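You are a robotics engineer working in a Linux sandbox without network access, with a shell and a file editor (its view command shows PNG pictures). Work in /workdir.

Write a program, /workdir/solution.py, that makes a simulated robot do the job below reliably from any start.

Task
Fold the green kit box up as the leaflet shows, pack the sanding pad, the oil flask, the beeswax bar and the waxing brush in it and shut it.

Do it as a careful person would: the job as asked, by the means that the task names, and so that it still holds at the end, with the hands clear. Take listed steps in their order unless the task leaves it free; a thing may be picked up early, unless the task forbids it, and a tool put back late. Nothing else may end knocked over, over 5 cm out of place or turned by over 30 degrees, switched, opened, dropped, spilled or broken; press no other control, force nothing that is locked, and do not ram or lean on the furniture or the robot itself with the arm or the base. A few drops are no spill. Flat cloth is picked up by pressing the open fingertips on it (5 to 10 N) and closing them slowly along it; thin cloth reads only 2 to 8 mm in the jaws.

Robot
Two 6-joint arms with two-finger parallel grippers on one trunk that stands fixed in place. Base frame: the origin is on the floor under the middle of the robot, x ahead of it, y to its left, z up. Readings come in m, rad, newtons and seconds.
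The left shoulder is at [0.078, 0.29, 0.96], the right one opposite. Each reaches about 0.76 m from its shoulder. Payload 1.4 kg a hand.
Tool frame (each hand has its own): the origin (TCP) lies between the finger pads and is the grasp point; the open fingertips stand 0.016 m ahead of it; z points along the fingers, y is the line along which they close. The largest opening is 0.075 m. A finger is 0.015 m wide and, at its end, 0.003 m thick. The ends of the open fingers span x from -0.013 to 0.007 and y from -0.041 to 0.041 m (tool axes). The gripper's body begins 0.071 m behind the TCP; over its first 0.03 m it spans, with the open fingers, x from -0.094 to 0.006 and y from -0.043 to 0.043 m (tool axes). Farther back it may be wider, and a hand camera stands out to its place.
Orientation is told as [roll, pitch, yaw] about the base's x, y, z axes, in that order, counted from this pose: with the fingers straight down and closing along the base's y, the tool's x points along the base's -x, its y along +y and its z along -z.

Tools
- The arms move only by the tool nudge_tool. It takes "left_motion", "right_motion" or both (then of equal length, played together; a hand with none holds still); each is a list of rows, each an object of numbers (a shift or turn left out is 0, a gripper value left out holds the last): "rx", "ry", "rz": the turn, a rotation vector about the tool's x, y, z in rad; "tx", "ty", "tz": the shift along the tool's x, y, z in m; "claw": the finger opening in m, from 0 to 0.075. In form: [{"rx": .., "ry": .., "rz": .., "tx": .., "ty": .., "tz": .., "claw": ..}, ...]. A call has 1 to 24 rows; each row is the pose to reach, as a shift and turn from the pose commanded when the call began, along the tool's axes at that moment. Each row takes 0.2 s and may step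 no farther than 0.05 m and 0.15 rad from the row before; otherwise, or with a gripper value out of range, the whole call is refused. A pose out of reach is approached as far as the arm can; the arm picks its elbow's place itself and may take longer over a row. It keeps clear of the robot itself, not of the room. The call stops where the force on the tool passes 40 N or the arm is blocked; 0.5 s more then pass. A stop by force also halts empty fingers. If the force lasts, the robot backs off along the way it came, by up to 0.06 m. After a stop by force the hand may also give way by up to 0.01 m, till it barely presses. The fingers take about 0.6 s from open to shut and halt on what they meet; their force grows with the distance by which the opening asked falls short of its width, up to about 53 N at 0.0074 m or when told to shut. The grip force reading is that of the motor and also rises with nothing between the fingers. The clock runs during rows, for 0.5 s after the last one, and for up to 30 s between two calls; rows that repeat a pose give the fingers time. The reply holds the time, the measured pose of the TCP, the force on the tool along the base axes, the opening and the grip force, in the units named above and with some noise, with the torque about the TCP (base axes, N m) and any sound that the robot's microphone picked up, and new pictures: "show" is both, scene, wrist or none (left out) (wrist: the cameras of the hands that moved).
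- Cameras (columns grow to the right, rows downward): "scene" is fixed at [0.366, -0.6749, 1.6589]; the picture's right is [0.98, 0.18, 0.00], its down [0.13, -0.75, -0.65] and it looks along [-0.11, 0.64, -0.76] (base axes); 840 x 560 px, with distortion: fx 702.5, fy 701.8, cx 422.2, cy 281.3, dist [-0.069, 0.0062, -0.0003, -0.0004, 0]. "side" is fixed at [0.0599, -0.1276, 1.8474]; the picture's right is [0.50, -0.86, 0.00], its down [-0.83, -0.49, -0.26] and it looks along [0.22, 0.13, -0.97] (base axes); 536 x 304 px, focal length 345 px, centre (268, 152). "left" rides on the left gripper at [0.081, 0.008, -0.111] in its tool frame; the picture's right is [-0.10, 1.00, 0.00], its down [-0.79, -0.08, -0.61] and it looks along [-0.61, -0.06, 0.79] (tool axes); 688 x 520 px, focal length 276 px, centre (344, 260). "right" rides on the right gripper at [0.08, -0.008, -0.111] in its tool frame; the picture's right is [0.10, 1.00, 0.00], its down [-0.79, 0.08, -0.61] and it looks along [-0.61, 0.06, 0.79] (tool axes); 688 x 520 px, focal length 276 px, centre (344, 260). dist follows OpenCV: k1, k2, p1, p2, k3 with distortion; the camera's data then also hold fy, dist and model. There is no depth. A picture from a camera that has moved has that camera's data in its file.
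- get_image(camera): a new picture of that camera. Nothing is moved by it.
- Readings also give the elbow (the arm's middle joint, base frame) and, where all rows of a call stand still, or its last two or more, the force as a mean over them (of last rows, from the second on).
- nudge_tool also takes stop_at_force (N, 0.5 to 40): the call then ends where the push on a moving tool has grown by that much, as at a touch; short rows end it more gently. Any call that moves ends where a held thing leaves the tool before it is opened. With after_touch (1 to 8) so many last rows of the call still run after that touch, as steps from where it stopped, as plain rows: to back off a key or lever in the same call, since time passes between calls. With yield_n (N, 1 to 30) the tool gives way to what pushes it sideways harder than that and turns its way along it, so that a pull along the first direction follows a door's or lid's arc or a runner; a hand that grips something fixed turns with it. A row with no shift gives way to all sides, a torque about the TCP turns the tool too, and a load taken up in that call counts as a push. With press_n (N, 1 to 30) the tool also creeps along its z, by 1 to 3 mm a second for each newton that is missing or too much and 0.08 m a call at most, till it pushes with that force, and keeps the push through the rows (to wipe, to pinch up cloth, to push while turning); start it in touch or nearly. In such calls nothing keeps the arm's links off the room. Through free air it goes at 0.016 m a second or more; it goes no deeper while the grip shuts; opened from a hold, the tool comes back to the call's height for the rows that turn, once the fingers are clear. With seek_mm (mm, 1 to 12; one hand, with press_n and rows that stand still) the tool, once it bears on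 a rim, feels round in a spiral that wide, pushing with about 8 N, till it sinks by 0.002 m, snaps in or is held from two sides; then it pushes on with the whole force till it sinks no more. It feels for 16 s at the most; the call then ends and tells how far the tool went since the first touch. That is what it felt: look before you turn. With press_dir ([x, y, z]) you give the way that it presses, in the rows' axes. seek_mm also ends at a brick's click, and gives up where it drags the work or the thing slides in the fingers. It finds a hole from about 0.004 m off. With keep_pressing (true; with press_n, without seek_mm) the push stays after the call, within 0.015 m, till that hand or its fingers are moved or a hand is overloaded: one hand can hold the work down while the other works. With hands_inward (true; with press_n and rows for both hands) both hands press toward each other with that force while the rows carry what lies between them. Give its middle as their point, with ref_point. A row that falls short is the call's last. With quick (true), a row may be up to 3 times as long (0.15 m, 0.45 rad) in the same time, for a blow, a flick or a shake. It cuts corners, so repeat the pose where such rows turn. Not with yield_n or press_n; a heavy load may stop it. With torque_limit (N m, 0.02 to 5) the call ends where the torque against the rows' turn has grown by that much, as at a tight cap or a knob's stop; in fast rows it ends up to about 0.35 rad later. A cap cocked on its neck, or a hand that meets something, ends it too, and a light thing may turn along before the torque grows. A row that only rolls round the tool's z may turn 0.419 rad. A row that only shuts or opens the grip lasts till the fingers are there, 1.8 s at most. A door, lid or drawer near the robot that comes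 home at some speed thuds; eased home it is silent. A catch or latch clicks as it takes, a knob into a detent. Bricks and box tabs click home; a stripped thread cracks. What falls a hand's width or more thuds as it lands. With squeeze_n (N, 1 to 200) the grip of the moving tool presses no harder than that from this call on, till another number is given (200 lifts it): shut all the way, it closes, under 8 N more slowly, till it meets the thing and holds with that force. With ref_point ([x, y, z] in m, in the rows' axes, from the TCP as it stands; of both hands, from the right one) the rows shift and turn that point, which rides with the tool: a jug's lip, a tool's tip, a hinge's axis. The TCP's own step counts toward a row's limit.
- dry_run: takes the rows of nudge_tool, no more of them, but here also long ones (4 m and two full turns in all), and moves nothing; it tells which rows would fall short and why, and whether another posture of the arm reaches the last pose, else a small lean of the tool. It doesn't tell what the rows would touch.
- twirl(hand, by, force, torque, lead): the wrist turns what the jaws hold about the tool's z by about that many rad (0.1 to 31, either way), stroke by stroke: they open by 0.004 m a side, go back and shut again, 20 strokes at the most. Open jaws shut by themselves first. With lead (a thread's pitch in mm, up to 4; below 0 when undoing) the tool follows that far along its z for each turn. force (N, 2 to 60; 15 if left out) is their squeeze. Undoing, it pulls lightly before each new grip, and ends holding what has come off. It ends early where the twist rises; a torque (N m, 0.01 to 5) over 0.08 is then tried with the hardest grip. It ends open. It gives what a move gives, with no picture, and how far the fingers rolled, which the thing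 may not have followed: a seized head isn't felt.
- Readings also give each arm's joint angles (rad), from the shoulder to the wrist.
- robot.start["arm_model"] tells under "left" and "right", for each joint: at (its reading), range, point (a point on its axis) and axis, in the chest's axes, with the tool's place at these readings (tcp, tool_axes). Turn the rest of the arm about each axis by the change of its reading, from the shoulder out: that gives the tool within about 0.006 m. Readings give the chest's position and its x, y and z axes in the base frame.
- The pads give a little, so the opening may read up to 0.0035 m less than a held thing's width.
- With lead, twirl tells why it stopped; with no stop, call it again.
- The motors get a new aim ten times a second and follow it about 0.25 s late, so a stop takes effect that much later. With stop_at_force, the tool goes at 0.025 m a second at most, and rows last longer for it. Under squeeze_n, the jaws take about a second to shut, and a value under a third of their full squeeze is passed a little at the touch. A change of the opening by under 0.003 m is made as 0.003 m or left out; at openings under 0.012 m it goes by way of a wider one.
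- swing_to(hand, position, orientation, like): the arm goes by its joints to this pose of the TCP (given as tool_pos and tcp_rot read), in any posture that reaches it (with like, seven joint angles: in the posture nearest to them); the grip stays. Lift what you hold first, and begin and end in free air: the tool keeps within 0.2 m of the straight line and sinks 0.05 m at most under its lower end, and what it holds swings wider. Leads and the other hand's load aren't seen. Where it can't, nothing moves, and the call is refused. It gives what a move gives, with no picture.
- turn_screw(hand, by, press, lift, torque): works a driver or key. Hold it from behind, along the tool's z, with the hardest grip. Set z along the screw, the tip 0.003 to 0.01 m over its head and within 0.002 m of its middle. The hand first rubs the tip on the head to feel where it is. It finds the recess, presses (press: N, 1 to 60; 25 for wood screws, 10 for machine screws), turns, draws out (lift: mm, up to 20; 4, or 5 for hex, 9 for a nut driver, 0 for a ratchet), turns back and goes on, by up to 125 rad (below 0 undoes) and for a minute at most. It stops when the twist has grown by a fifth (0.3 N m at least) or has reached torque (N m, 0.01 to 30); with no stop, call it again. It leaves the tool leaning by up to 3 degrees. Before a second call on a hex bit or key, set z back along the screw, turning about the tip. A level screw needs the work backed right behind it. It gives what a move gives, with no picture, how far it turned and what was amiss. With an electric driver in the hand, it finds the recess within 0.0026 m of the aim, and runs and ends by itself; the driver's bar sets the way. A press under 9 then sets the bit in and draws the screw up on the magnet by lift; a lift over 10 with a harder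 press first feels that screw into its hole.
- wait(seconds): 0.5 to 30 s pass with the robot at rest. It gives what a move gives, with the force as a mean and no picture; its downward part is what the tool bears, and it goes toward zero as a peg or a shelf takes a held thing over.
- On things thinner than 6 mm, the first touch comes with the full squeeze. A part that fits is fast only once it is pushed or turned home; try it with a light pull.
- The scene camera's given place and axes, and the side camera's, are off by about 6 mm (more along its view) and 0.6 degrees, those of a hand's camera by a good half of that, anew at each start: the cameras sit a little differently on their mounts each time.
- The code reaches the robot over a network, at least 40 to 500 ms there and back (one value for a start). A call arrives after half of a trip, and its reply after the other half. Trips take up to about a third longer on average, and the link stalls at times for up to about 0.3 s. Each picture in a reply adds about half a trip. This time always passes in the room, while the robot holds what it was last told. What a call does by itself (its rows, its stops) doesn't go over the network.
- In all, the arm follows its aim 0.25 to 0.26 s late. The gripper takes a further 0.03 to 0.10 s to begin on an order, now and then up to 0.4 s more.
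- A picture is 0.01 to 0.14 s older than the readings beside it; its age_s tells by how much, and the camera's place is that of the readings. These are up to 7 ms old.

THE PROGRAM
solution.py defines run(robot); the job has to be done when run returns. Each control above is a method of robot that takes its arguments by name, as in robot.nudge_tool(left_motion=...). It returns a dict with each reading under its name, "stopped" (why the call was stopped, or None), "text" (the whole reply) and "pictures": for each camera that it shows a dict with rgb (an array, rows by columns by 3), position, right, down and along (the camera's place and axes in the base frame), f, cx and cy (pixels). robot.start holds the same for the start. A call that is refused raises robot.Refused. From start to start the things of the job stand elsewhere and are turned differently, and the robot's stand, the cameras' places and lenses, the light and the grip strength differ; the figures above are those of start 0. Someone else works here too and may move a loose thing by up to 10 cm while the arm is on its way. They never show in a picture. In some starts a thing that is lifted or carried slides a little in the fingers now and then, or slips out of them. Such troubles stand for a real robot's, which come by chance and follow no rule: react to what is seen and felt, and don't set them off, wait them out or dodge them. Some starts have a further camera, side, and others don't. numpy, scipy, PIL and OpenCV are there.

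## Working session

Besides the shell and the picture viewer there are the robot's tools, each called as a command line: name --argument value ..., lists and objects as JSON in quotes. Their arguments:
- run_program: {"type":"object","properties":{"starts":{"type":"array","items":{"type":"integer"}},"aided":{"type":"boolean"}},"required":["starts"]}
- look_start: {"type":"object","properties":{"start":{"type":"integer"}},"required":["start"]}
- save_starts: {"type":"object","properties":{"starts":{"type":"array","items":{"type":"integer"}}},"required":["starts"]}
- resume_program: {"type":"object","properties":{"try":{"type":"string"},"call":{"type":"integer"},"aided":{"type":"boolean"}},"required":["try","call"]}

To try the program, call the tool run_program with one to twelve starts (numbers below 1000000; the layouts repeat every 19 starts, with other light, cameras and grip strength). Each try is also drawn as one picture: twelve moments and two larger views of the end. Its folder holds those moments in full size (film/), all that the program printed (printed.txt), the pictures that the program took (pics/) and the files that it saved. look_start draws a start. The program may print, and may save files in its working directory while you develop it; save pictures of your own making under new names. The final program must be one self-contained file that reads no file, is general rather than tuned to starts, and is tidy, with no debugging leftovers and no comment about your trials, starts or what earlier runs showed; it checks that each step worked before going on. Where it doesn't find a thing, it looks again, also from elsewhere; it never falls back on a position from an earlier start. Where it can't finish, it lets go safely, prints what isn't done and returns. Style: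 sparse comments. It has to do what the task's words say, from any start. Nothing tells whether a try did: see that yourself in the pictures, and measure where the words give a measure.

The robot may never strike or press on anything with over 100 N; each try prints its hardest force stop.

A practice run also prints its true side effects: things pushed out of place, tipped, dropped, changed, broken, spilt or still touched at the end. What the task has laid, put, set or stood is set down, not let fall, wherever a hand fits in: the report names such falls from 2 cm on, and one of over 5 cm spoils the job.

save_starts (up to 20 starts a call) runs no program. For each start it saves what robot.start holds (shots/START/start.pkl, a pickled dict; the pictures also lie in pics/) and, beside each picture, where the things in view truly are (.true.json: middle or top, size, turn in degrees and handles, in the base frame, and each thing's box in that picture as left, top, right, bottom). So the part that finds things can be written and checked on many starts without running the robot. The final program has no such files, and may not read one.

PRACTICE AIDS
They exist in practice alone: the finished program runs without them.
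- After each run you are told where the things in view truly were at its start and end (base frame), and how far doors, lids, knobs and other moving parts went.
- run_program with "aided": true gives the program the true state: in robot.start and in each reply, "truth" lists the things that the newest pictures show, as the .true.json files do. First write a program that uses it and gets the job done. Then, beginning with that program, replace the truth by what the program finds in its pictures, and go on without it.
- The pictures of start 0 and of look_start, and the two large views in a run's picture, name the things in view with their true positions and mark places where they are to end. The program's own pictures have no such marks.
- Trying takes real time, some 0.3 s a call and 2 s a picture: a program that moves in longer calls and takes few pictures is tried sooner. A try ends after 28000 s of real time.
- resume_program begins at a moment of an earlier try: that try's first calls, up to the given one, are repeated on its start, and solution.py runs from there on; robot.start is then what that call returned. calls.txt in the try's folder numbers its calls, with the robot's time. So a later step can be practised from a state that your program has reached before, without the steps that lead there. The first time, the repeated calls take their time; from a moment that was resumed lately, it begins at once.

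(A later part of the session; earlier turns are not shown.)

```bash
cd /workdir; cat src/job.py src/place.py src/shut.py src/p1.py src/p2.py
```

```text
# ---------------------------------------------------------------- the job
ON_BASE = [('base', spot) for spot in ((0, -0.03), (0, 0.03), (0, -0.05), (0, 0.05), (0, 0), (0.04, 0), (-0.04, 0))]
ON_LID = [('lid', spot) for spot in ((0.02, 0), (0, 0), (0.02, 0.03), (0.02, -0.03), (0.05, 0), (-0.015, 0))]
ON_RIM = [('wall top', (0.0035, along)) for along in (0, 0.04, -0.04, 0.07, -0.07)]
ON_FLAT = [('lid', (0.09, 0)), ('lid', (0.04, 0))] + ON_BASE
WING_PLACES = (0, 0.015, -0.015)
FLAP_PLACES = (0, 0.025, -0.025, 0.048, -0.048)


def any_angle(name, top=130, least=-12):
    return [{name: angle} for angle in range(least, top, 3)]


def total(rig, names):
    return sum(rig.box.angles[name] for name in names)


def persist(rig, what, done, action, check, tries=6):
    """Repeats an action till the check shows that it has worked."""
    for rig.tries in range(tries):
        if done():
            return
        try:
            action()
        except Setback as why:
            say('SETBACK', why)
            rig.clear()
        check()
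    if not done():
        raise Trouble(f'could not {what}')


def lift_panel(rig, name, places, holds):
    persist(rig, 'lift the ' + name, lambda: rig.box.angles[name] > (14 if rig.tries < 2 else 9), lambda: peel(rig, [name], places, holds),
            lambda: inspect(rig, [any_angle(name, 60)]))


def fold_panel(rig, name, top, enough, places, holds):
    def action():
        if rig.box.angles[name] < 9:
            peel(rig, [name], places, holds)
        else:
            fold_over(rig, name, top + 3 * rig.tries, places, holds)

    def check():
        inspect(rig, [any_angle(name)] + [any_angle(ear, 12, -39) for ear in ears_of(name)])
    lift_panel(rig, name, places, holds)
    persist(rig, 'fold the ' + name, lambda: rig.box.angles[name] > enough - 2 * max(0, rig.tries - 1), action, check)


def far_first(rig, part):
    return sorted((f'left {part}', f'right {part}'), key=lambda name: -rig.box.frames[name][0, 3])


def get_ready(rig):
    pictures = [rig.sight.prepare(name, data) for name, data in rig.robot.start['pictures'].items()]
    if find_box(rig, pictures) < 0.6:
        seek_box(rig)
    rig.leaflet = find_leaflet(rig, pictures)
    for hand in HANDS:
        rig.travel(hand, home_pose(hand))
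    rig.look('scene', 'side')
    for hand in HANDS:
        calibrate(rig, hand)
        if hand == 'right':
            find_items(rig, ITEMS)
        rig.travel(hand, home_pose(hand))
    ys = np.r_[rim(rig.box)[:, 1], [F[1, 3] for F in rig.items.values()]]
    rig.span = ys.min(), ys.max()


def lift_inner_wall(rig):
    persist(rig, 'lift the inner wall', lambda: total(rig, FRONT) > (13 if rig.tries < 2 else 9), lambda: peel(rig, FRONT[1:], [0, 0.012, -0.012], ON_BASE),
            lambda: inspect(rig, [[{'wall top': angle / 3, 'inner wall': angle * 2 / 3} for angle in range(-6, 70, 3)]]))


def fold_side(rig, name):
    fold_panel(rig, name, 153, 80, (0, 0.03, -0.03, 0.055, -0.055), ON_BASE)


def fold_sides(rig):
    names = far_first(rig, 'side')[::1 if rig.box.pose[0, 3] < 0.42 else -1]
    for name in names:
        fold_side(rig, name)
        square_up(rig)
    for name in names:
        fold_side(rig, name)


def fold_ears(rig, end):
    for name in far_first(rig, end + ' ear')[::-1]:
        persist(rig, 'fold the ' + name, lambda: rig.box.angles[name] > 76, lambda: fold_ear(rig, name, ON_FLAT), lambda: inspect(rig, [any_angle(name, least=-39)]), 4)


def fold_front(rig):
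    shapes = [dict(zip(FRONT, angles)) for angles in product(range(0, 91, 10), (8, 25, 45), range(15, 100, 12))] + [{name: LOCKED[name] for name in FRONT}]

    def check():
        if rig.clicks < 2:
            inspect(rig, [shapes] + [any_angle(name, 140, 45) for name in ('left front ear', 'right front ear', *SIDES)])
    lift_inner_wall(rig)
    persist(rig, 'fold the front wall', lambda: total(rig, FRONT) > 262, lambda: roll_front(rig, ON_BASE), check, 5)


def fold_back(rig):
    for name in far_first(rig, 'wing'):
        lift_panel(rig, name, WING_PLACES, ON_BASE)
    lift_panel(rig, 'flap', FLAP_PLACES, ON_BASE)
    persist(rig, 'raise the back wall', lambda: rig.box.angles['back wall'] > 9, lambda: raise_back(rig, ON_BASE),
            lambda: inspect(rig, [any_angle('back wall', 60), any_angle('flap', 60)]))


def fold_lid(rig):
    for name in far_first(rig, 'wing'):
        fold_panel(rig, name, 168, 84, WING_PLACES, ON_LID)
    rig.mark('wings')
    fold_panel(rig, 'flap', 100, 42, FLAP_PLACES, ON_LID)
    let_go(rig)
    for hand in HANDS:
        rig.travel(hand, home_pose(hand))
    inspect(rig, [any_angle('back wall', 60)])


def shut_box(rig):
    shapes = [{'back wall': wall, 'lid': lid, 'flap': 57} for wall, lid in product(range(15, 80, 8), range(0, 70, 8))]
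    shapes += [{**SHUT, 'lid': lid} for lid in range(70, 93, 3)]
    persist(rig, 'shut the lid', lambda: total(rig, ('back wall', 'lid')) > 175, lambda: shut_lid(rig, ON_RIM),
            lambda: inspect(rig, [shapes], lambda picture, box: support(picture, box) + coverage(picture, box) / 1e-4), 4)
    rig.clear()


# ---------------------------------------------------------------- laying the blank straight
def rim(box, names=NAMES):
    """Points along the cut edges, as spheres just over the table."""
    pts = np.vstack([apply(box.frames[name], EDGE_AT[EDGE_PANEL == NAMES.index(name)]) for name in names])
    return np.c_[pts[:, :2], np.full(len(pts), TABLE + 0.009), np.zeros(len(pts))]


def slid(start, goal, share):
    middle = frame(p=(0, -0.06, 0))
    return between(start @ middle, goal @ middle, share) @ inv(middle)


def best_place(rig):
    """The pose, clear of the things around, in which both arms get at the blank best; None if it lies well enough."""
    start, own = rig.box.pose, rig.box.moved(np.eye(4))
    edge, wall = rig.leaflet[0, 3] - DEPTH, rig.leaflet[0, 3]
    facing, tray = np.sign(start[0, 0]), rig.box.angles['front wall'] > 45
    ends = ((['flap'], 0.05), (['left wing', 'right wing'], 0.025)) if tray else ((['inner wall'], 0.04),)
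    parts = [(rim(own, names)[::3], room) for names, room in ends]
    whole = rim(own)[::2]
    near, far, least, behind, ahead = (0.375, 0.40, 0.125, 0.115, 0.18) if tray else (0.395, 0.42, 0.06, 0.085, 0.145)

    def at(pose, spheres):
        return np.c_[apply(pose, spheres[:, :3])[:, :2], spheres[:, 2:]]

    def awkward(pose):
        x, y = pose[0, 3], pose[1, 3] * facing
        return ((deg(np.arcsin(pose[1, 0])) / 5) ** 2 + (max(0, near - x, x - far) / 0.016) ** 2 + (max(0, y - 0.15) / 0.04) ** 2 + max(0, least - y) / 0.012
                + (max(0, edge + behind - x) / 0.008) ** 2 + (max(0, x + ahead - wall) / 0.008) ** 2)

    def clearances(spheres):
        return np.array([gaps_to_block(spheres, F, ITEMS[name].low, ITEMS[name].high).min() for name, F in rig.items.items()])

    def crowded(pose):
        cost = sum(4 * (max(0, 1 - rig.item_gaps(at(pose, pts)).min() / room)) ** 2 for pts, room in parts)
        count = int(np.linalg.norm(at(pose, whole) - at(start, whole), axis=1).max() / 0.012) + 1
        path = np.vstack([at(slid(start, pose, t), whole) for t in np.arange(1, count + 1) / count])
        beyond = max(0, path[:, 1].max() - rig.span[1], path[:, 0].max() - max(wall - 0.01, at(start, whole)[:, 0].max()))
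        bumps = np.maximum(0, np.minimum(0.008, clearances(at(start, whole))) - clearances(path))
        return cost + (beyond / 0.01) ** 2 + ((bumps / 0.004) ** 2).sum()

    poses = [frame(turn(EZ, 90 - 90 * facing + yaw), (x, start[1, 3] + dy, TABLE))
             for yaw, x, dy in product((0, 4, -4, 8, -8, 13, -13), np.arange(0.34, 0.47, 0.0125), np.arange(-0.105, 0.11, 0.015))]
    best, pick = awkward(start) + crowded(start) - 2.5, None
    for dislike, pose in sorted(((awkward(pose) + 5 * np.linalg.norm(pose[:3, 3] - start[:3, 3]), pose) for pose in poses), key=lambda pair: pair[0]):
        if dislike >= best:
            break
        best, pick = min((best, pick), (dislike + crowded(pose), pose), key=lambda pair: pair[0])
    return pick


def slide(rig, goal):
    """Takes a standing wall between the jaws and draws the box over the table by it."""
    def held(option, share, claw=0.0, lift=0.0):
        name, along, lean, flip = option
        now = rig.box.moved(slid(rig.box.pose, goal, share))
        F = now.frames[name]
        R = tool(F[:3, :3] @ turn(EZ, lean) @ -EX, y=flip * F[:3, 2])
        return Step(shifted(at_point(R, apply(F, (0.028, along, 0.0035 * (name == 'front wall'))), (0.002, 0, TIP_Z)), lift * EZ), claw, box=now)

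    walls = [name for name in ('front wall', *SIDES) if rig.box.angles[name] > 65]
    options = [((along / 0.04) ** 2 + (lean / 22) ** 2 + rig.tries * rig.dice.random(), (name, along, lean, flip))
               for name, along, lean, flip in product(walls, (0, 0.035, -0.035), (0, 15, -15, 28, -28), (1, -1))]
    plans = {hand: rig.choose(hand, options, lambda o: [held(o, share, 0.032, lift) for share in (0, 1) for lift in (0, 0.03)],
                              rig.swept(other(hand), [Step(home_pose(other(hand)))])) for hand in HANDS}
    hand = rig.worker = min(HANDS, key=lambda hand: plans[hand][1])
    option = plans[hand][0]
    if option is None:
        raise Setback('no way to shift the box')
    rig.planned(hand, 'slide it', option, plans[hand][1], lambda o: [held(o, t) for t in (0, 1)])
    rig.park(other(hand))
    approach(rig, hand, lambda: held(option, 0, lift=0.04).T, 0.032)
    rig.follow(hand, [held(option, 0, 0.032, lift) for lift in (0.015, 0)], limit=2)
    rig.send({hand: [held(option, 0, claw) for claw in (0.022, 0.014, 0.007, 0)]}, rest=1, squeeze_n=200)
    count = len(line(held(option, 0).T, held(option, 1).T, 0.008, 0.03))
    rig.send({hand: [held(option, share, lift=0.004) for share in np.linspace(0, 1, count + 1)]})
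    rig.follow(hand, [held(option, 1)], limit=2)
    rig.trace(hand, held(option, 1))
    rig.ease(hand, [held(option, 1, 0.032, lift) for lift in (0, 0, 0, 0.012, 0.03, 0.055)], rows=6)
    rig.sight.x[Sight.BOX:Sight.BOX + 3] = goal[0, 3], goal[1, 3], np.arctan2(goal[1, 0], goal[0, 0])


def square_up(rig):
    for rig.tries in range(2):
        goal = best_place(rig)
        if goal is None:
            return
        say('GOAL', goal[:2, 3] * 1000, deg(np.arctan2(goal[1, 0], goal[0, 0])).round(), rig.status())
        let_go(rig)
        try:
            slide(rig, goal)
        except Setback as why:
            say('SETBACK', why)
            rig.clear()
        rig.sight.loosen(0.01)
        if not rig.look('scene', rig.worker):
            seek_box(rig)
        if rig.box.angles['front wall'] < 65:
            inspect(rig, [any_angle(name, 100, 50) for name in SIDES if rig.box.angles[name] > 50])


# ---------------------------------------------------------------- shutting
SHUT = {'back wall': 90, 'lid': 91, 'flap': 87}


def shut_lid(rig, holds, span=0.07, pin=0.01):
    """One hand pushes the lid over and holds it ajar on both fingertips, the other tucks the flap in."""
    wall, lid, kept = (rig.box.angles[name] for name in ('back wall', 'lid', 'flap'))
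    rest = wall + lid

    def state(total, flap=kept):
        upright = min(wall + total - rest, np.interp(total, (140, 160), (90, 87)))
        return rig.box.folded({'back wall': upright, 'lid': total - upright, 'flap': flap})

    def push(option, total, back=0.0, more=0.0):
        along, tilt, lean, roll, low, last = option
        now = state(total)
        R = hand_axes(now.crease('back wall'), min(-last, max(total - 180, np.interp(total, (60, 110), (-tilt, -low)))), lean, roll)
        side = np.sign(-R[:, 1] @ now.crease('back wall')[:3, 0])
        overlap = np.interp(total, (45, 95), (0.02, PANELS['lid'].length - span - pin))
        T, (out, _) = against(now, 'lid', R, along, overlap, side, back, flank=total < 65)
        claw = np.interp(total, (60, 100), (0, span))
        inward = now.frames['lid'][:3, 2]
        pinning = np.interp(total - 180 + low, (0, 10), (0, 9))
        turning = max(0.0, resistance('lid', total, rest) - pinning * pin) / (out + PANELS['back wall'].length * (total < 90)) + more
        point = (0.002, side * claw / 2 * (turning - pinning) / (turning + pinning + 1e-9), TIP_Z)
        return Step(T @ frame(p=(0, -side * claw / 2, 0)), claw, turning * inward + pinning * unit(inward - EZ), point, now)

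    def tuck(option, total, flap, back=0.0):
        along, tilt, lean, roll = option
        now = state(total, flap)
        T, _ = against(now, 'flap', hand_axes(now.crease('front wall'), -tilt, lean, roll), along, 0.014, back=back, flank=False)
        return Step(T, 0.0, now.frames['flap'][:3, 2] * resistance('flap', flap, kept) / 0.03, box=now)

    def lower(*totals, more=0.0):
        rig.send({hand: [push(option, total, more=more) for total in totals]})
        rig.trace(hand, push(option, totals[-1]))
        rig.sight.expect({name: state(totals[-1]).angles[name] for name in ('back wall', 'lid')}, 4)

    options = [((along / 0.03) ** 2 + ((tilt - 50) / 15) ** 2 + (lean / 25) ** 2 + ((45 - low) / 8) ** 2 + last / 10, (along, tilt, lean, roll, low, last))
               for along, tilt, lean, roll, low, last in product((0, 0.025, -0.025), (50, 40), (0, 15, -15, 30, -30), (0, 180), (45, 38), (0, 10, 20))]
    hand, option = assign(rig, 'shut the lid', options, lambda o: [push(o, rest, 0.01)] + [push(o, a) for a in (45, 65, 90, 120, 145, 165, 180) if a > rest], holds)
    helper, way = other(hand), rig.box.crease('front wall')[:3, 0]
    options = [((along / 0.025) ** 2 + ((tilt - 35) / 20) ** 2 + (lean / 30) ** 2 + (roll % 90 != 0) * 0.3 + rig.tries * rig.dice.random(), (along, tilt, lean, roll))
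               for along, tilt, lean, roll in product((0, 0.02, -0.02), (45, 35, 25, 15, 5), (0, 15, -15, 30, -30, 42, -42), range(0, 360, 45))]
    grip, cost = rig.choose(helper, options, lambda o: [tuck(o, 155, kept, 0.012), tuck(o, 160, 100)], rig.swept(hand, [push(option, a) for a in (155, 165)]), 400)
    if grip is None:
        raise Trouble('no way to tuck the flap in')
    say(f'{helper[0]} tuck', grip, f'cost {cost:.1f}')

    approach(rig, hand, lambda: push(option, rest, 0.012).T, push(option, rest).claw)
    marks = [rest] + [a for a in (55, 80, 100, 120, 133) if a > rest + 6] + [145]
    for a, b in zip(marks, marks[1:]):
        lower(*np.linspace(a, b, int(abs(b - a) / 5) + 2)[1:])
        rig.arms[hand].make_up(0.5, 2)
    let_go(rig)
    rig.travel(helper, shifted(tuck(grip, 155, kept, 0.012).T, 0.04 * way), 0.0)
    lower(148, 151, 153, 155)
    rig.sight.loosen(0.006)
    rig.look('scene', helper)
    ajar = rig.box.angles['back wall'] + rig.box.angles['lid'] - 155
    rig.follow(helper, [tuck(grip, 155 + ajar, kept, back) for back in (0.012, 0.004, 0.0)], limit=3)
    for total, flap in zip((155, 155, 155, 156, 158, 161, 164), (kept + 12, 78, 88, 97, 101, 100, 99)):
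        tucking = tuck(grip, total + ajar * (total < 157), flap)
        rig.send({helper: [tucking], hand: [push(option, total, more=2 * (total > 157))]})
        rig.trace(helper, tucking)
        rig.arms[helper].make_up(0.6, 4)
    rig.ease(helper, [Step(shifted(tucking.T, d * (way + 0.5 * EZ))) for d in (0, 0.005, 0.015, 0.03, 0.05)])
    lower(168, 172, 176, 180, more=4)
    last = push(option, 182, more=10)
    rig.ease(hand, [last])
    rig.trace(hand, last)
    rig.send({hand: [Step(last.T, None, part * last.push, last.point) for part in (0.6, 0.3, 0)] + [Step(shifted(last.T, z * EZ)) for z in (0.01, 0.03, 0.06)]})
    rig.sight.expect(SHUT, 4)
    rig.worker = helper
    rig.clear()

STAGES=[('cal',lambda g: g.blind or get_ready(g)),('peeled',lift_inner_wall),('sides',fold_sides),('frontears',lambda g:fold_ears(g,'front')),('tray',fold_front),('square2',square_up),('backears',lambda g:fold_ears(g,'back')),
        ('back',fold_back),('folded',fold_lid),('packed',pack),('shut',shut_box)]
def stages(g,first,last):
    names=[n for n,_ in STAGES]
    for n,f in STAGES[names.index(first):names.index(last)+1]:
        for left in (2,1,0):
            try: f(g); break
            except Setback as why:
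                say('SETBACK in stage', why); g.clear()
                if not left: raise
        g.mark(n)
def play(g): stages(g,'cal','shut')
def play(g): stages(g,'cal','shut')
```

```bash
cd /workdir; cat src/pack.py src/items.py
```

```text
# ---------------------------------------------------------------- packing
ROOM = np.array([(-0.085, -0.072), (0.085, 0.06)])  # of the tray's floor, clear of where the wings and the flap come down
BERTHS = [(x, y) for y in (0.022, -0.031) for x in (0.04, -0.04)]
SQUEEZE = 20


def corners(name, F):
    return apply(F, list(product(*zip(ITEMS[name].low, ITEMS[name].high))))


def is_packed(rig, name):
    p = apply(inv(rig.box.pose), corners(name, rig.items[name]))[:, :2]
    return (p > ROOM[0]).all() and (p < ROOM[1]).all()


def filling(name, F):
    """The item as spheres."""
    item = ITEMS[name]
    pts = list(product(np.linspace(-1, 1, 5) * (item.high[0] - 0.008), np.linspace(-1, 1, 3) * (item.high[1] - 0.008), [0.01]))
    return np.c_[apply(F, pts), np.full(len(pts), 0.009)]


def berths(rig, name):
    """Free places in the tray, each with a dislike: those of two rows of two, else any other, else on top of the rest."""
    floor = rig.box.pose @ frame(p=CARD * EZ)
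    rows = [(-20 * y, floor @ frame(p=(x, y, 0))) for x, y in BERTHS]
    others = [(2.0, floor @ frame(turn(EZ, yaw), (x, y, 0))) for x, y, yaw in product(np.linspace(-0.06, 0.06, 7), np.linspace(-0.045, 0.035, 6), (0, 90))]
    for places in (rows, others):
        places = [(dislike, F) for dislike, F in places if rig.item_gaps(filling(name, F)).min() > 0.001
                  and (np.abs(apply(inv(floor), corners(name, F))[:, :2] - ROOM.mean(0)) < np.diff(ROOM, axis=0) / 2 - 0.004).all()]
        if places:
            return places[:8]
    return [(0.0, F @ frame(p=ITEMS[under].height * EZ)) for under, F in rig.items.items() if under != name and is_packed(rig, under)]


def way_stations(rig, name):
    """Free places on the table."""
    wall, places = rig.leaflet[0, 3], []
    for x, y in product(np.arange(wall - DEPTH + 0.06, wall - 0.05, 0.04), np.arange(rig.span[0], rig.span[1] - 0.04, 0.04)):
        column = np.array([(x, y, TABLE + z, 0.04) for z in np.arange(0.01, 0.15, 0.03)])
        if min(rig.box.gaps(column).min(), rig.item_gaps(column).min()) > 0.015:
            places += [frame(turn(EZ, yaw), (x, y, TABLE)) for yaw in range(0, 180, 45)]
    return places


def grip_pose(name, grip):
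    """The hand's pose in the item's frame, and the item's width between the jaws."""
    item, (yaw, pitch, roll) = ITEMS[name], grip
    width, middle = (item.width, item.middle) if yaw % 180 == 0 else (item.length, 0.0)
    T = at_point(turn(EZ, yaw) @ DOWN @ turn(EY, pitch) @ turn(EX, roll), (middle, 0, 0.01), (-0.001, 0, 0.008))
    return shifted(T, EZ * (0.004 - apply(T, finger_points(width + 0.008, 0))[:, 2].min())), width


def taking(name, F, grip, lift=0.0, room=0.022):
    T, width = grip_pose(name, grip)
    return Step(shifted(F @ T, lift * EZ), min(OPEN, width + room), exempt=0.012)


def leaving(name, hand, grip, place, lift=0.0, slip=0.0):
    """Where the reach asks for it, the hand leans toward its arm, and the item comes down on an edge."""
    G, flip, lean = place
    own, width = grip_pose(name, grip)
    own = shifted(own, -slip * EX)
    F = frame(turn(unit(np.cross(EZ, BASES[hand] - G[:3, 3])), lean) @ G[:3, :3] @ turn(EZ, flip), G[:3, 3])
    lowest = min(corners(name, F)[:, 2].min(), apply(F @ own, finger_points(width + 0.008, 0))[:, 2].min() - 0.002)
    return Step(shifted(F @ own, (G[2, 3] - lowest + lift) * EZ), min(OPEN, width + 0.01), exempt=0.012, spare=0.005)


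def plan_carry(rig, name):
    """The hand, its grip and the place that gets the item into the tray, or else to where it can be taken there from."""
    item, F = ITEMS[name], rig.items[name]
    rivals = {hand: rig.swept(other(hand), [Step(home_pose(other(hand)))]) for hand in HANDS}
    across = [((pitch / 25) ** 2 + (roll / 6) ** 2 + rig.tries * rig.dice.random(), (yaw, pitch, roll))
              for yaw, pitch, roll in product((0, 180), (0, 12, -12, 22, -22, 30, -30, -40), (0, 10, -10))]
    lengthwise = [(10 + (pitch / 25) ** 2 + rig.tries * rig.dice.random(), (yaw, pitch, 0))
                  for yaw, pitch in product((90, 270), (0, 15, -15, 30, -30, 40, -40, -50, -60)) if item.length < 0.069]

    def setting(places):
        options = [(dislike + (lean / 11) ** 2, (G, flip, lean)) for dislike, G in places for flip in (0, 180) for lean in (0, 13, 25)]
        return cache(lambda hand, grip: rig.choose(hand, options, lambda place: [leaving(name, hand, grip, place, lift) for lift in (0, 0.045)], rivals[hand], 30))

    def best(F, grips, set_down, ceiling):
        plan = None
        for hand, (dislike, grip) in product(HANDS[::-1], sorted(grips)):
            cost = dislike + rig.cost(hand, [taking(name, F, grip)], rivals[hand], ceiling - dislike)
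            if cost < ceiling and cost + set_down(hand, grip)[1] < ceiling and set_down(hand, grip)[0]:
                ceiling, plan = cost + set_down(hand, grip)[1], (hand, grip, set_down(hand, grip)[0])
        return ceiling, plan

    into_tray = setting(berths(rig, name))
    cost, plan = best(F, across, into_tray, 18 + 8 * rig.tries)
    if cost > 6.5:
        level = [option for option in across if option[1][2] == 0]
        stations = [(best(G, level, into_tray, min(12, cost - 3)), G) for G in way_stations(rig, name)]
        stations = [(onward + 2, G) for (onward, found), G in stations if found]
        cost, plan = min((cost, plan), best(F, across + lengthwise, setting(stations), cost), key=lambda pair: pair[0])
    if plan: say(f'{plan[0][0]} carry {name}', plan[1], (apply(inv(rig.box.pose), plan[2][0][:3, 3])[:2] * 1000).round(), plan[2][1:], f'cost {cost:.1f}')
    return plan


def draw_nearer(rig, name):
    """Hooks the shut fingers over an item that can't be gripped where it lies, and draws it toward the arm."""
    item, hand = ITEMS[name], HANDS[int(rig.items[name][1, 3] < 0)]

    def hooked(option, drawn=0.0, lift=0.0, down=0.0):
        aside, swing, lean, roll, over = option
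        F = rig.items[name]
        home = deg(np.arctan2(*(BASES[hand] - F[:3, 3])[1::-1]))
        way, R = turn(EZ, home + aside) @ EX, turn(EZ, home + swing) @ turn(EY, lean) @ turn(EZ, roll) @ DOWN
        rim = (item.high[:2] / (np.abs(way @ F[:3, :2]) + 1e-6)).min() * (over > 0)
        own = (0.004 if R[2, 0] < 0 else -0.003, 0, TIP_Z - over)
        return Step(at_point(R, F[:3, 3] + (item.height + lift) * EZ + (drawn - rim) * way, own), 0.0, -down * (EZ - 0.4 * way * (drawn > 0)), own)

    def free(option):
        path = [shifted(rig.items[name], hooked(option, drawn).T[:3, 3] - hooked(option).T[:3, 3]) for drawn in (0.03, 0.06, 0.09)]
        return all(min(rig.item_gaps(filling(name, F)).min(), rig.box.gaps(filling(name, F)).min()) > 0 for F in path)

    options = [((aside / 20) ** 2 + (swing / 25) ** 2 + (lean / 50) ** 2 + 4 * (not over) + rig.tries * rig.dice.random(), (aside, swing, lean, roll, over))
               for aside, swing, lean, roll, over in product((0, 20, -20, 40, -40), (0, 15, -15), (20, 35, 45, 53, 61), range(0, 360, 45), (0.011, 0))]
    option, cost = rig.choose(hand, [pair for pair in options if free(pair[1])], lambda o: [hooked(o, 0, 0.02), hooked(o, 0, 0, 5), hooked(o, 0.09)])
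    if option is None:
        raise Setback(f'no way to get at the {name}')
    say(f'{hand[0]} draw {name}', option, f'cost {cost:.1f}')
    rig.worker = hand
    rig.park(other(hand))
    rig.travel(hand, hooked(option, 0, 0.03).T, 0.0)
    see_items(rig, hand, [name], 3.5)
    rig.follow(hand, [hooked(option, 0, lift) for lift in (0.02, 0.008, 0.003)], limit=2)
    rig.send({hand: [hooked(option, 0, 0, down) for down in (2, 4, 5)] + [hooked(option, drawn, 0, 5) for drawn in np.arange(0.005, 0.091, 0.007)]})
    rig.trace(hand, hooked(option, 0.09))
    rig.ease(hand, [hooked(option, 0.088, lift) for lift in (0, 0.01, 0.03, 0.05)], rows=4)
    rig.items[name] = shifted(rig.items[name], hooked(option, 0.085).T[:3, 3] - hooked(option).T[:3, 3])


def pick_up(rig, name, hand, grip):
    """Grips the item, and tells whether it lay the other way round than thought."""
    arm, item, planned = rig.arms[hand], ITEMS[name], rig.items[name]
    rig.park(other(hand))
    above = taking(name, planned, grip, 0.04)
    rig.travel(hand, above.T, above.claw)
    for lift in (0.022, None):
        seen = see_items(rig, hand, [name], 3.5).get(name)
        if seen is None and lift:
            raise Setback(f'the {name} is not where it was')
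        if seen is not None:
            backward = seen[:3, 0] @ planned[:3, 0] < 0
            F = seen @ item.reversed if backward else seen
        if np.linalg.norm(F[:3, 3] - planned[:3, 3]) > 0.03 or F[:3, 0] @ planned[:3, 0] < 0.95:
            raise Setback(f'the {name} has moved')
        if lift:
            rig.follow(hand, [taking(name, F, grip, lift)] * 2, limit=3)
    rig.follow(hand, [taking(name, F, grip, lift) for lift in (0.012, 0.003, 0)], limit=2)
    rig.trace(hand, taking(name, F, grip))
    if (tip_of(arm.pose) - tip_of(arm.goal))[2] > 0.008:
        raise Setback(f'a finger has come down on the {name}')
    rig.send({hand: [Step(arm.goal, 0.0)]}, rest=2, squeeze_n=SQUEEZE)
    rig.ease(hand, [Step(arm.goal)], rows=2)
    say('  grip', round(arm.width * 1000), arm.grip)
    if arm.width < 0.008:
        raise Setback(f'the jaws missed the {name}')
    rig.carrying = hand, apply(inv(arm.goal), filling(name, F)[1::3, :3])
    return backward


def look_past(rig, name, hand, grip, backward):
    """Looks at the box past the item in the hand. Gives by how much that lies farther along itself than the grip was meant."""
    item, picture, C = ITEMS[name], rig.pictures(hand)[0], rig.sight.camera(hand)
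    F = rig.arms[hand].pose @ inv(grip_pose(name, grip)[0])
    ends = item.reversed if backward else np.eye(4)
    match = Match(picture, C, rig.box, item, F, colours(picture))
    slip = max(np.arange(-0.02, 0.021, 0.002), key=lambda slip: match.score(F @ frame(p=slip * EX) @ ends) * (1 - 20 * slip ** 2))
    slip = slip * (match.fit(F @ frame(p=slip * EX) @ ends) > 0.15 and grip[0] % 180 == 0) + ends[0, 3]
    say(f'  slip {slip * 1000:.0f} fit {match.fit(F @ frame(p=(slip - ends[0, 3]) * EX) @ ends):.2f}', rig.true_slip(name, F))
    picture.hide(C, filling(name, F @ frame(p=slip * EX)), 0.006)
    rig.sight.loosen(0.002)
    if rig.sight.fit(picture) < 0.6 and not rig.look('scene', 'side') and find_box(rig, rig.pictures('scene', 'side') + [picture]) < 0.6:
        raise Setback('the box is not where it was')
    return slip


def set_down(rig, name, hand, grip, backward, place):
    arm, home = rig.arms[hand], inv(rig.box.pose) @ place[0]
    rig.send({hand: [Step(rig.raised(hand, arm.goal, height)) for height in (0.015, 0.03, 0.05)]})
    rig.travel(hand, rig.raised(hand, leaving(name, hand, grip, place).T, 0.09))
    slip = look_past(rig, name, hand, grip, backward)
    if np.abs(home[:2, 3]).max() < 0.07:
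        place = rig.box.pose @ home, *place[1:]
    if np.linalg.norm((tip_of(arm.goal) - tip_of(leaving(name, hand, grip, place).T))[:2]) > 0.05:
        rig.travel(hand, rig.raised(hand, leaving(name, hand, grip, place).T, 0.09))
    steps = [Step(leaving(name, hand, grip, place, lift, slip).T) for lift in (0.055, 0.035, 0.015, 0.004, 0)]
    rig.follow(hand, [step for step in steps if arm.joints_for(step.T)[1] < -0.003] or steps[-1:], limit=3)
    rig.trace(hand, steps[-1])
    if arm.width < 0.008:
        raise Setback(f'the {name} has slipped out')
    if (tip_of(arm.pose) - tip_of(arm.goal))[2] > 0.016:
        raise Setback(f'the {name} does not go down')
    rig.carrying, rig.items[name] = None, place[0] @ frame(turn(EZ, place[1] + 180 * backward))
    rig.send({hand: [Step(arm.goal, arm.width + 0.012)]}, rest=2, squeeze_n=200)
    rig.ease(hand, [Step(rig.raised(hand, arm.goal, height)) for height in (0.012, 0.03, 0.05, 0.07)], rows=4)
    rig.wanted = None
    see_items(rig, hand, [name], 2)


def carry(rig, name, hand, grip, place):
    rig.worker = hand
    backward = pick_up(rig, name, hand, grip)
    back = rig.items[name] @ frame(turn(EZ, 180 * backward)), 0, 0
    for goal in (place, place, back, back):
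        try:
            return set_down(rig, name, hand, grip, backward, goal)
        except Setback as why:
            if not rig.carrying or rig.arms[hand].width < 0.008:
                raise
            say('SETBACK', why)
            rig.ease(hand, [Step(rig.arms[hand].goal)], rows=2)
    raise Setback(f'could not set the {name} down')


def pack(rig):
    let_go(rig)
    failures, unsure = dict.fromkeys(ITEMS, 0), list(ITEMS)
    for _ in range(22):
        try:
            find_items(rig, unsure)
            unsure = []
            if all(is_packed(rig, name) for name in ITEMS):
                look_down_at(rig, HANDS[int(rig.box.pose[1, 3] < 0)], rig.box.pose[:3, 3])
                see_items(rig, rig.worker, ITEMS)
            loose = [name for name in ITEMS if not is_packed(rig, name)]
            if not loose:
                return
            name = rig.wanted = min(loose, key=lambda name: (failures[name], -rig.items[name][1, 3]))
            rig.tries, unsure = failures[name], [name]
            failures[name] += 1
            plan = plan_carry(rig, name)
            if plan:
                carry(rig, name, *plan)
                unsure = []
            elif rig.tries or len(loose) == 1:
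                draw_nearer(rig, name)
            else:
                unsure = []
        except Setback as why:
            say('SETBACK', why)
            rig.rise(rig.worker)
        rig.wanted = None
    raise Trouble('could not pack the ' + ', the '.join(name for name in ITEMS if not is_packed(rig, name)))


# ---------------------------------------------------------------- the things to pack
def block(x0, x1, half, z0, z1):
    return np.array(list(product((x0, x1), (-half, half), (z0, z1)))) / 1000


class Item:
    """Its frame lies under its middle, x along it. Its looks are coloured blocks, drawn one over the other; the last one is sought first."""

    def __init__(self, size, looks, middle=0.0):
        self.length, self.width, self.height = np.array(size) / 1000
        self.high = np.array([self.length / 2, self.width / 2, self.height])
        self.low = self.high * [-1, -1, 0]
        self.looks, self.middle = looks, middle
        self.reversed = frame(turn(EZ, 180), 2 * middle * EX)


ITEMS = {'sanding pad': Item((66, 40, 18), [('blue', block(-33, 33, 20, 0, 18))]),
         'oil flask': Item((71, 36, 19), [('black', block(23, 35, 6, 5, 14)), ('brown', block(-34.5, 20, 16.5, 5, 15)), ('white', block(-27.5, 12, 11, 19, 19))], -0.006),
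         'beeswax bar': Item((60, 34, 18), [('yellow', block(-30, 30, 17, 0, 18))]),
         'waxing brush': Item((68, 28, 19), [('red', block(-34, 34, 14, 9, 19))])}


def ramp(x, a, b):
    return np.clip((x - a) / (b - a), 0, 1)


def colours(picture):
    """How well each pixel matches each colour, judged against the table's wood."""
    red, green, blue = np.log(picture.rgb + 8).transpose(2, 0, 1)
    u, v, light = red - green - 0.14, blue - green + 0.12, green - 5.07
    wood = (np.hypot(u, v) < 0.12) & (light > -0.5)
    if wood.sum() > 2000:
        u, v, light = (x - np.median(x[wood]) for x in (u, v, light))
    yellow, glossy = (ramp(-v, *limits) * ramp(np.abs(u - 0.05), 0.32, 0.22) for limits in ((0.22, 0.42), (0.09, 0.17)))
    return {'blue': ramp(v, 0.26, 0.42) * ramp(-u, 0.18, 0.3),
            'yellow': glossy * cv2.dilate(cv2.blur(yellow, (3, 3)), np.ones((45, 45))),
            'red': ramp(u, 0.24, 0.44),
            'brown': ramp(u, 0.04, 0.16) * ramp(-light, 0.15, 0.45),
            'white': ramp(v - u, 0.06, 0.18) * ramp(light, -0.2, 0.05) * ramp(np.hypot(u + 0.14, v - 0.13), 0.28, 0.18),
            'black': ramp(-light, 0.4, 0.8) * ramp(u, -0.45, -0.3) * ramp(v - u, 0.05, 0.2)}


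def ground(box, eye, ray):
    """The frame, where the ray meets it, of what a thing seen along the ray lies on."""
    for name in ('lid', 'back wall', 'base'):
        F = box.frames[name] @ frame(p=EZ * CARD / 2)
        point = eye + ray * ((F[:3, 3] - eye) @ F[:3, 2] + 0.012) / (ray @ F[:3, 2]) - 0.012 * F[:3, 2]
        if F[2, 2] > 0.7 and within(PANELS[name].outline, apply(inv(F), point)):
            return frame(F[:3, :3], point)
    return frame(p=eye + ray * (TABLE + 0.012 - eye[2]) / ray[2] - 0.012 * EZ)


class Match:
    """Lays an item's looks onto the part of a picture round the frame F, leaving out what the box's panels screen."""

    def __init__(self, picture, C, box, item, F, shades):
        self.picture, self.C, self.item, clear = picture, C, item, picture.clear.copy()
        for name, P in box.frames.items():
            outline = apply(P, PANELS[name].outline)
            if np.prod(apply(inv(P), [C[:3, 3], apply(F, 0.012 * EZ)])[:, 2]) < 0 and apply(inv(C), outline)[:, 2].min() > 0.01:
                cv2.fillConvexPoly(clear, np.int32(picture.project(C, outline)), 0)
        around = picture.project(C, apply(F, block(-65, 65, 65, 0, 20)))
        self.corner, end = np.clip([around.min(0), around.max(0)], 0, clear.shape[::-1]).astype(int)
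        part = np.s_[self.corner[1]:end[1], self.corner[0]:end[0]]
        self.clear, self.chief = clear[part], shades[item.looks[-1][0]][part]
        self.gains = [0 * self.clear] + [(2 * shades[colour][part] - 0.8) * self.clear for colour, _ in item.looks]

    def outlines(self, F):
        return [cv2.convexHull(np.int32(8 * (self.picture.project(self.C, apply(F, corners)) - self.corner))) for _, corners in self.item.looks]

    def drawn(self, F):
        mask = np.zeros(self.clear.shape, np.uint8)
        for i, outline in enumerate(self.outlines(F)):
            cv2.fillConvexPoly(mask, outline, i + 1, shift=3)
        return mask

    def score(self, F):
        return np.choose(self.drawn(F), self.gains).sum()

    def refined(self, F):
        for scale in (4, 4, 4, 2, 2, 1, 1, 0.5):
            F = max((F @ frame(turn(EZ, 2 * yaw), (x / 1000, y / 1000, 0)) for x, y, yaw in scale * np.vstack([np.zeros(3), np.eye(3), -np.eye(3)])), key=self.score)
        return F

    def fit(self, F):
        """How well the item fits there, from 0 to 1."""
        mask = self.drawn(F) > 0
        area = max(mask.sum(), sum(cv2.contourArea(outline) for outline in self.outlines(F)[:2]) / 64, 1)
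        near, far = (cv2.dilate(np.uint8(mask), np.ones(2 * [int(np.sqrt(area) * by) + 3])) for by in (0.15, 0.5))
        return (self.score(F) / 1.2 - 2 * self.chief[far > near].sum()) / area


def spot_items(sight, picture, names):
    """For each of these items, the best match in the picture: its fit and its pose."""
    C, shades, found = sight.camera(picture.camera), colours(picture), {}
    for name in names:
        item = ITEMS[name]
        colour, corners = item.looks[-1]
        _, _, stats, centres = cv2.connectedComponentsWithStats(np.uint8(cv2.blur(shades[colour], (3, 3)) * picture.clear > 0.45))
        for size, uv in zip(stats[1:, 4], centres[1:]):
            ray = unit(picture.on_plane(C, uv, TABLE)[0] - C[:3, 3])
            if size < 20 or ray[2] > -0.3:
                continue
            F = ground(sight.box, C[:3, 3], ray)
            expected = cv2.contourArea(cv2.convexHull(np.float32(picture.project(C, apply(F, corners)))))
            if 0.3 < size / expected < 2.5 and 0.14 < F[0, 3] < 0.95 and abs(F[1, 3]) < 0.65:
                match = Match(picture, C, sight.box, item, F, shades)
                pose = match.refined(max((F @ frame(turn(EZ, yaw)) @ frame(p=-item.middle * EX) for yaw in range(0, 360, 20)), key=match.score))
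                pose = max(pose, match.refined(pose @ item.reversed), key=match.score)
                if match.fit(pose) > found.get(name, (0.33,))[0]:
                    found[name] = match.fit(pose), pose
    return found
```

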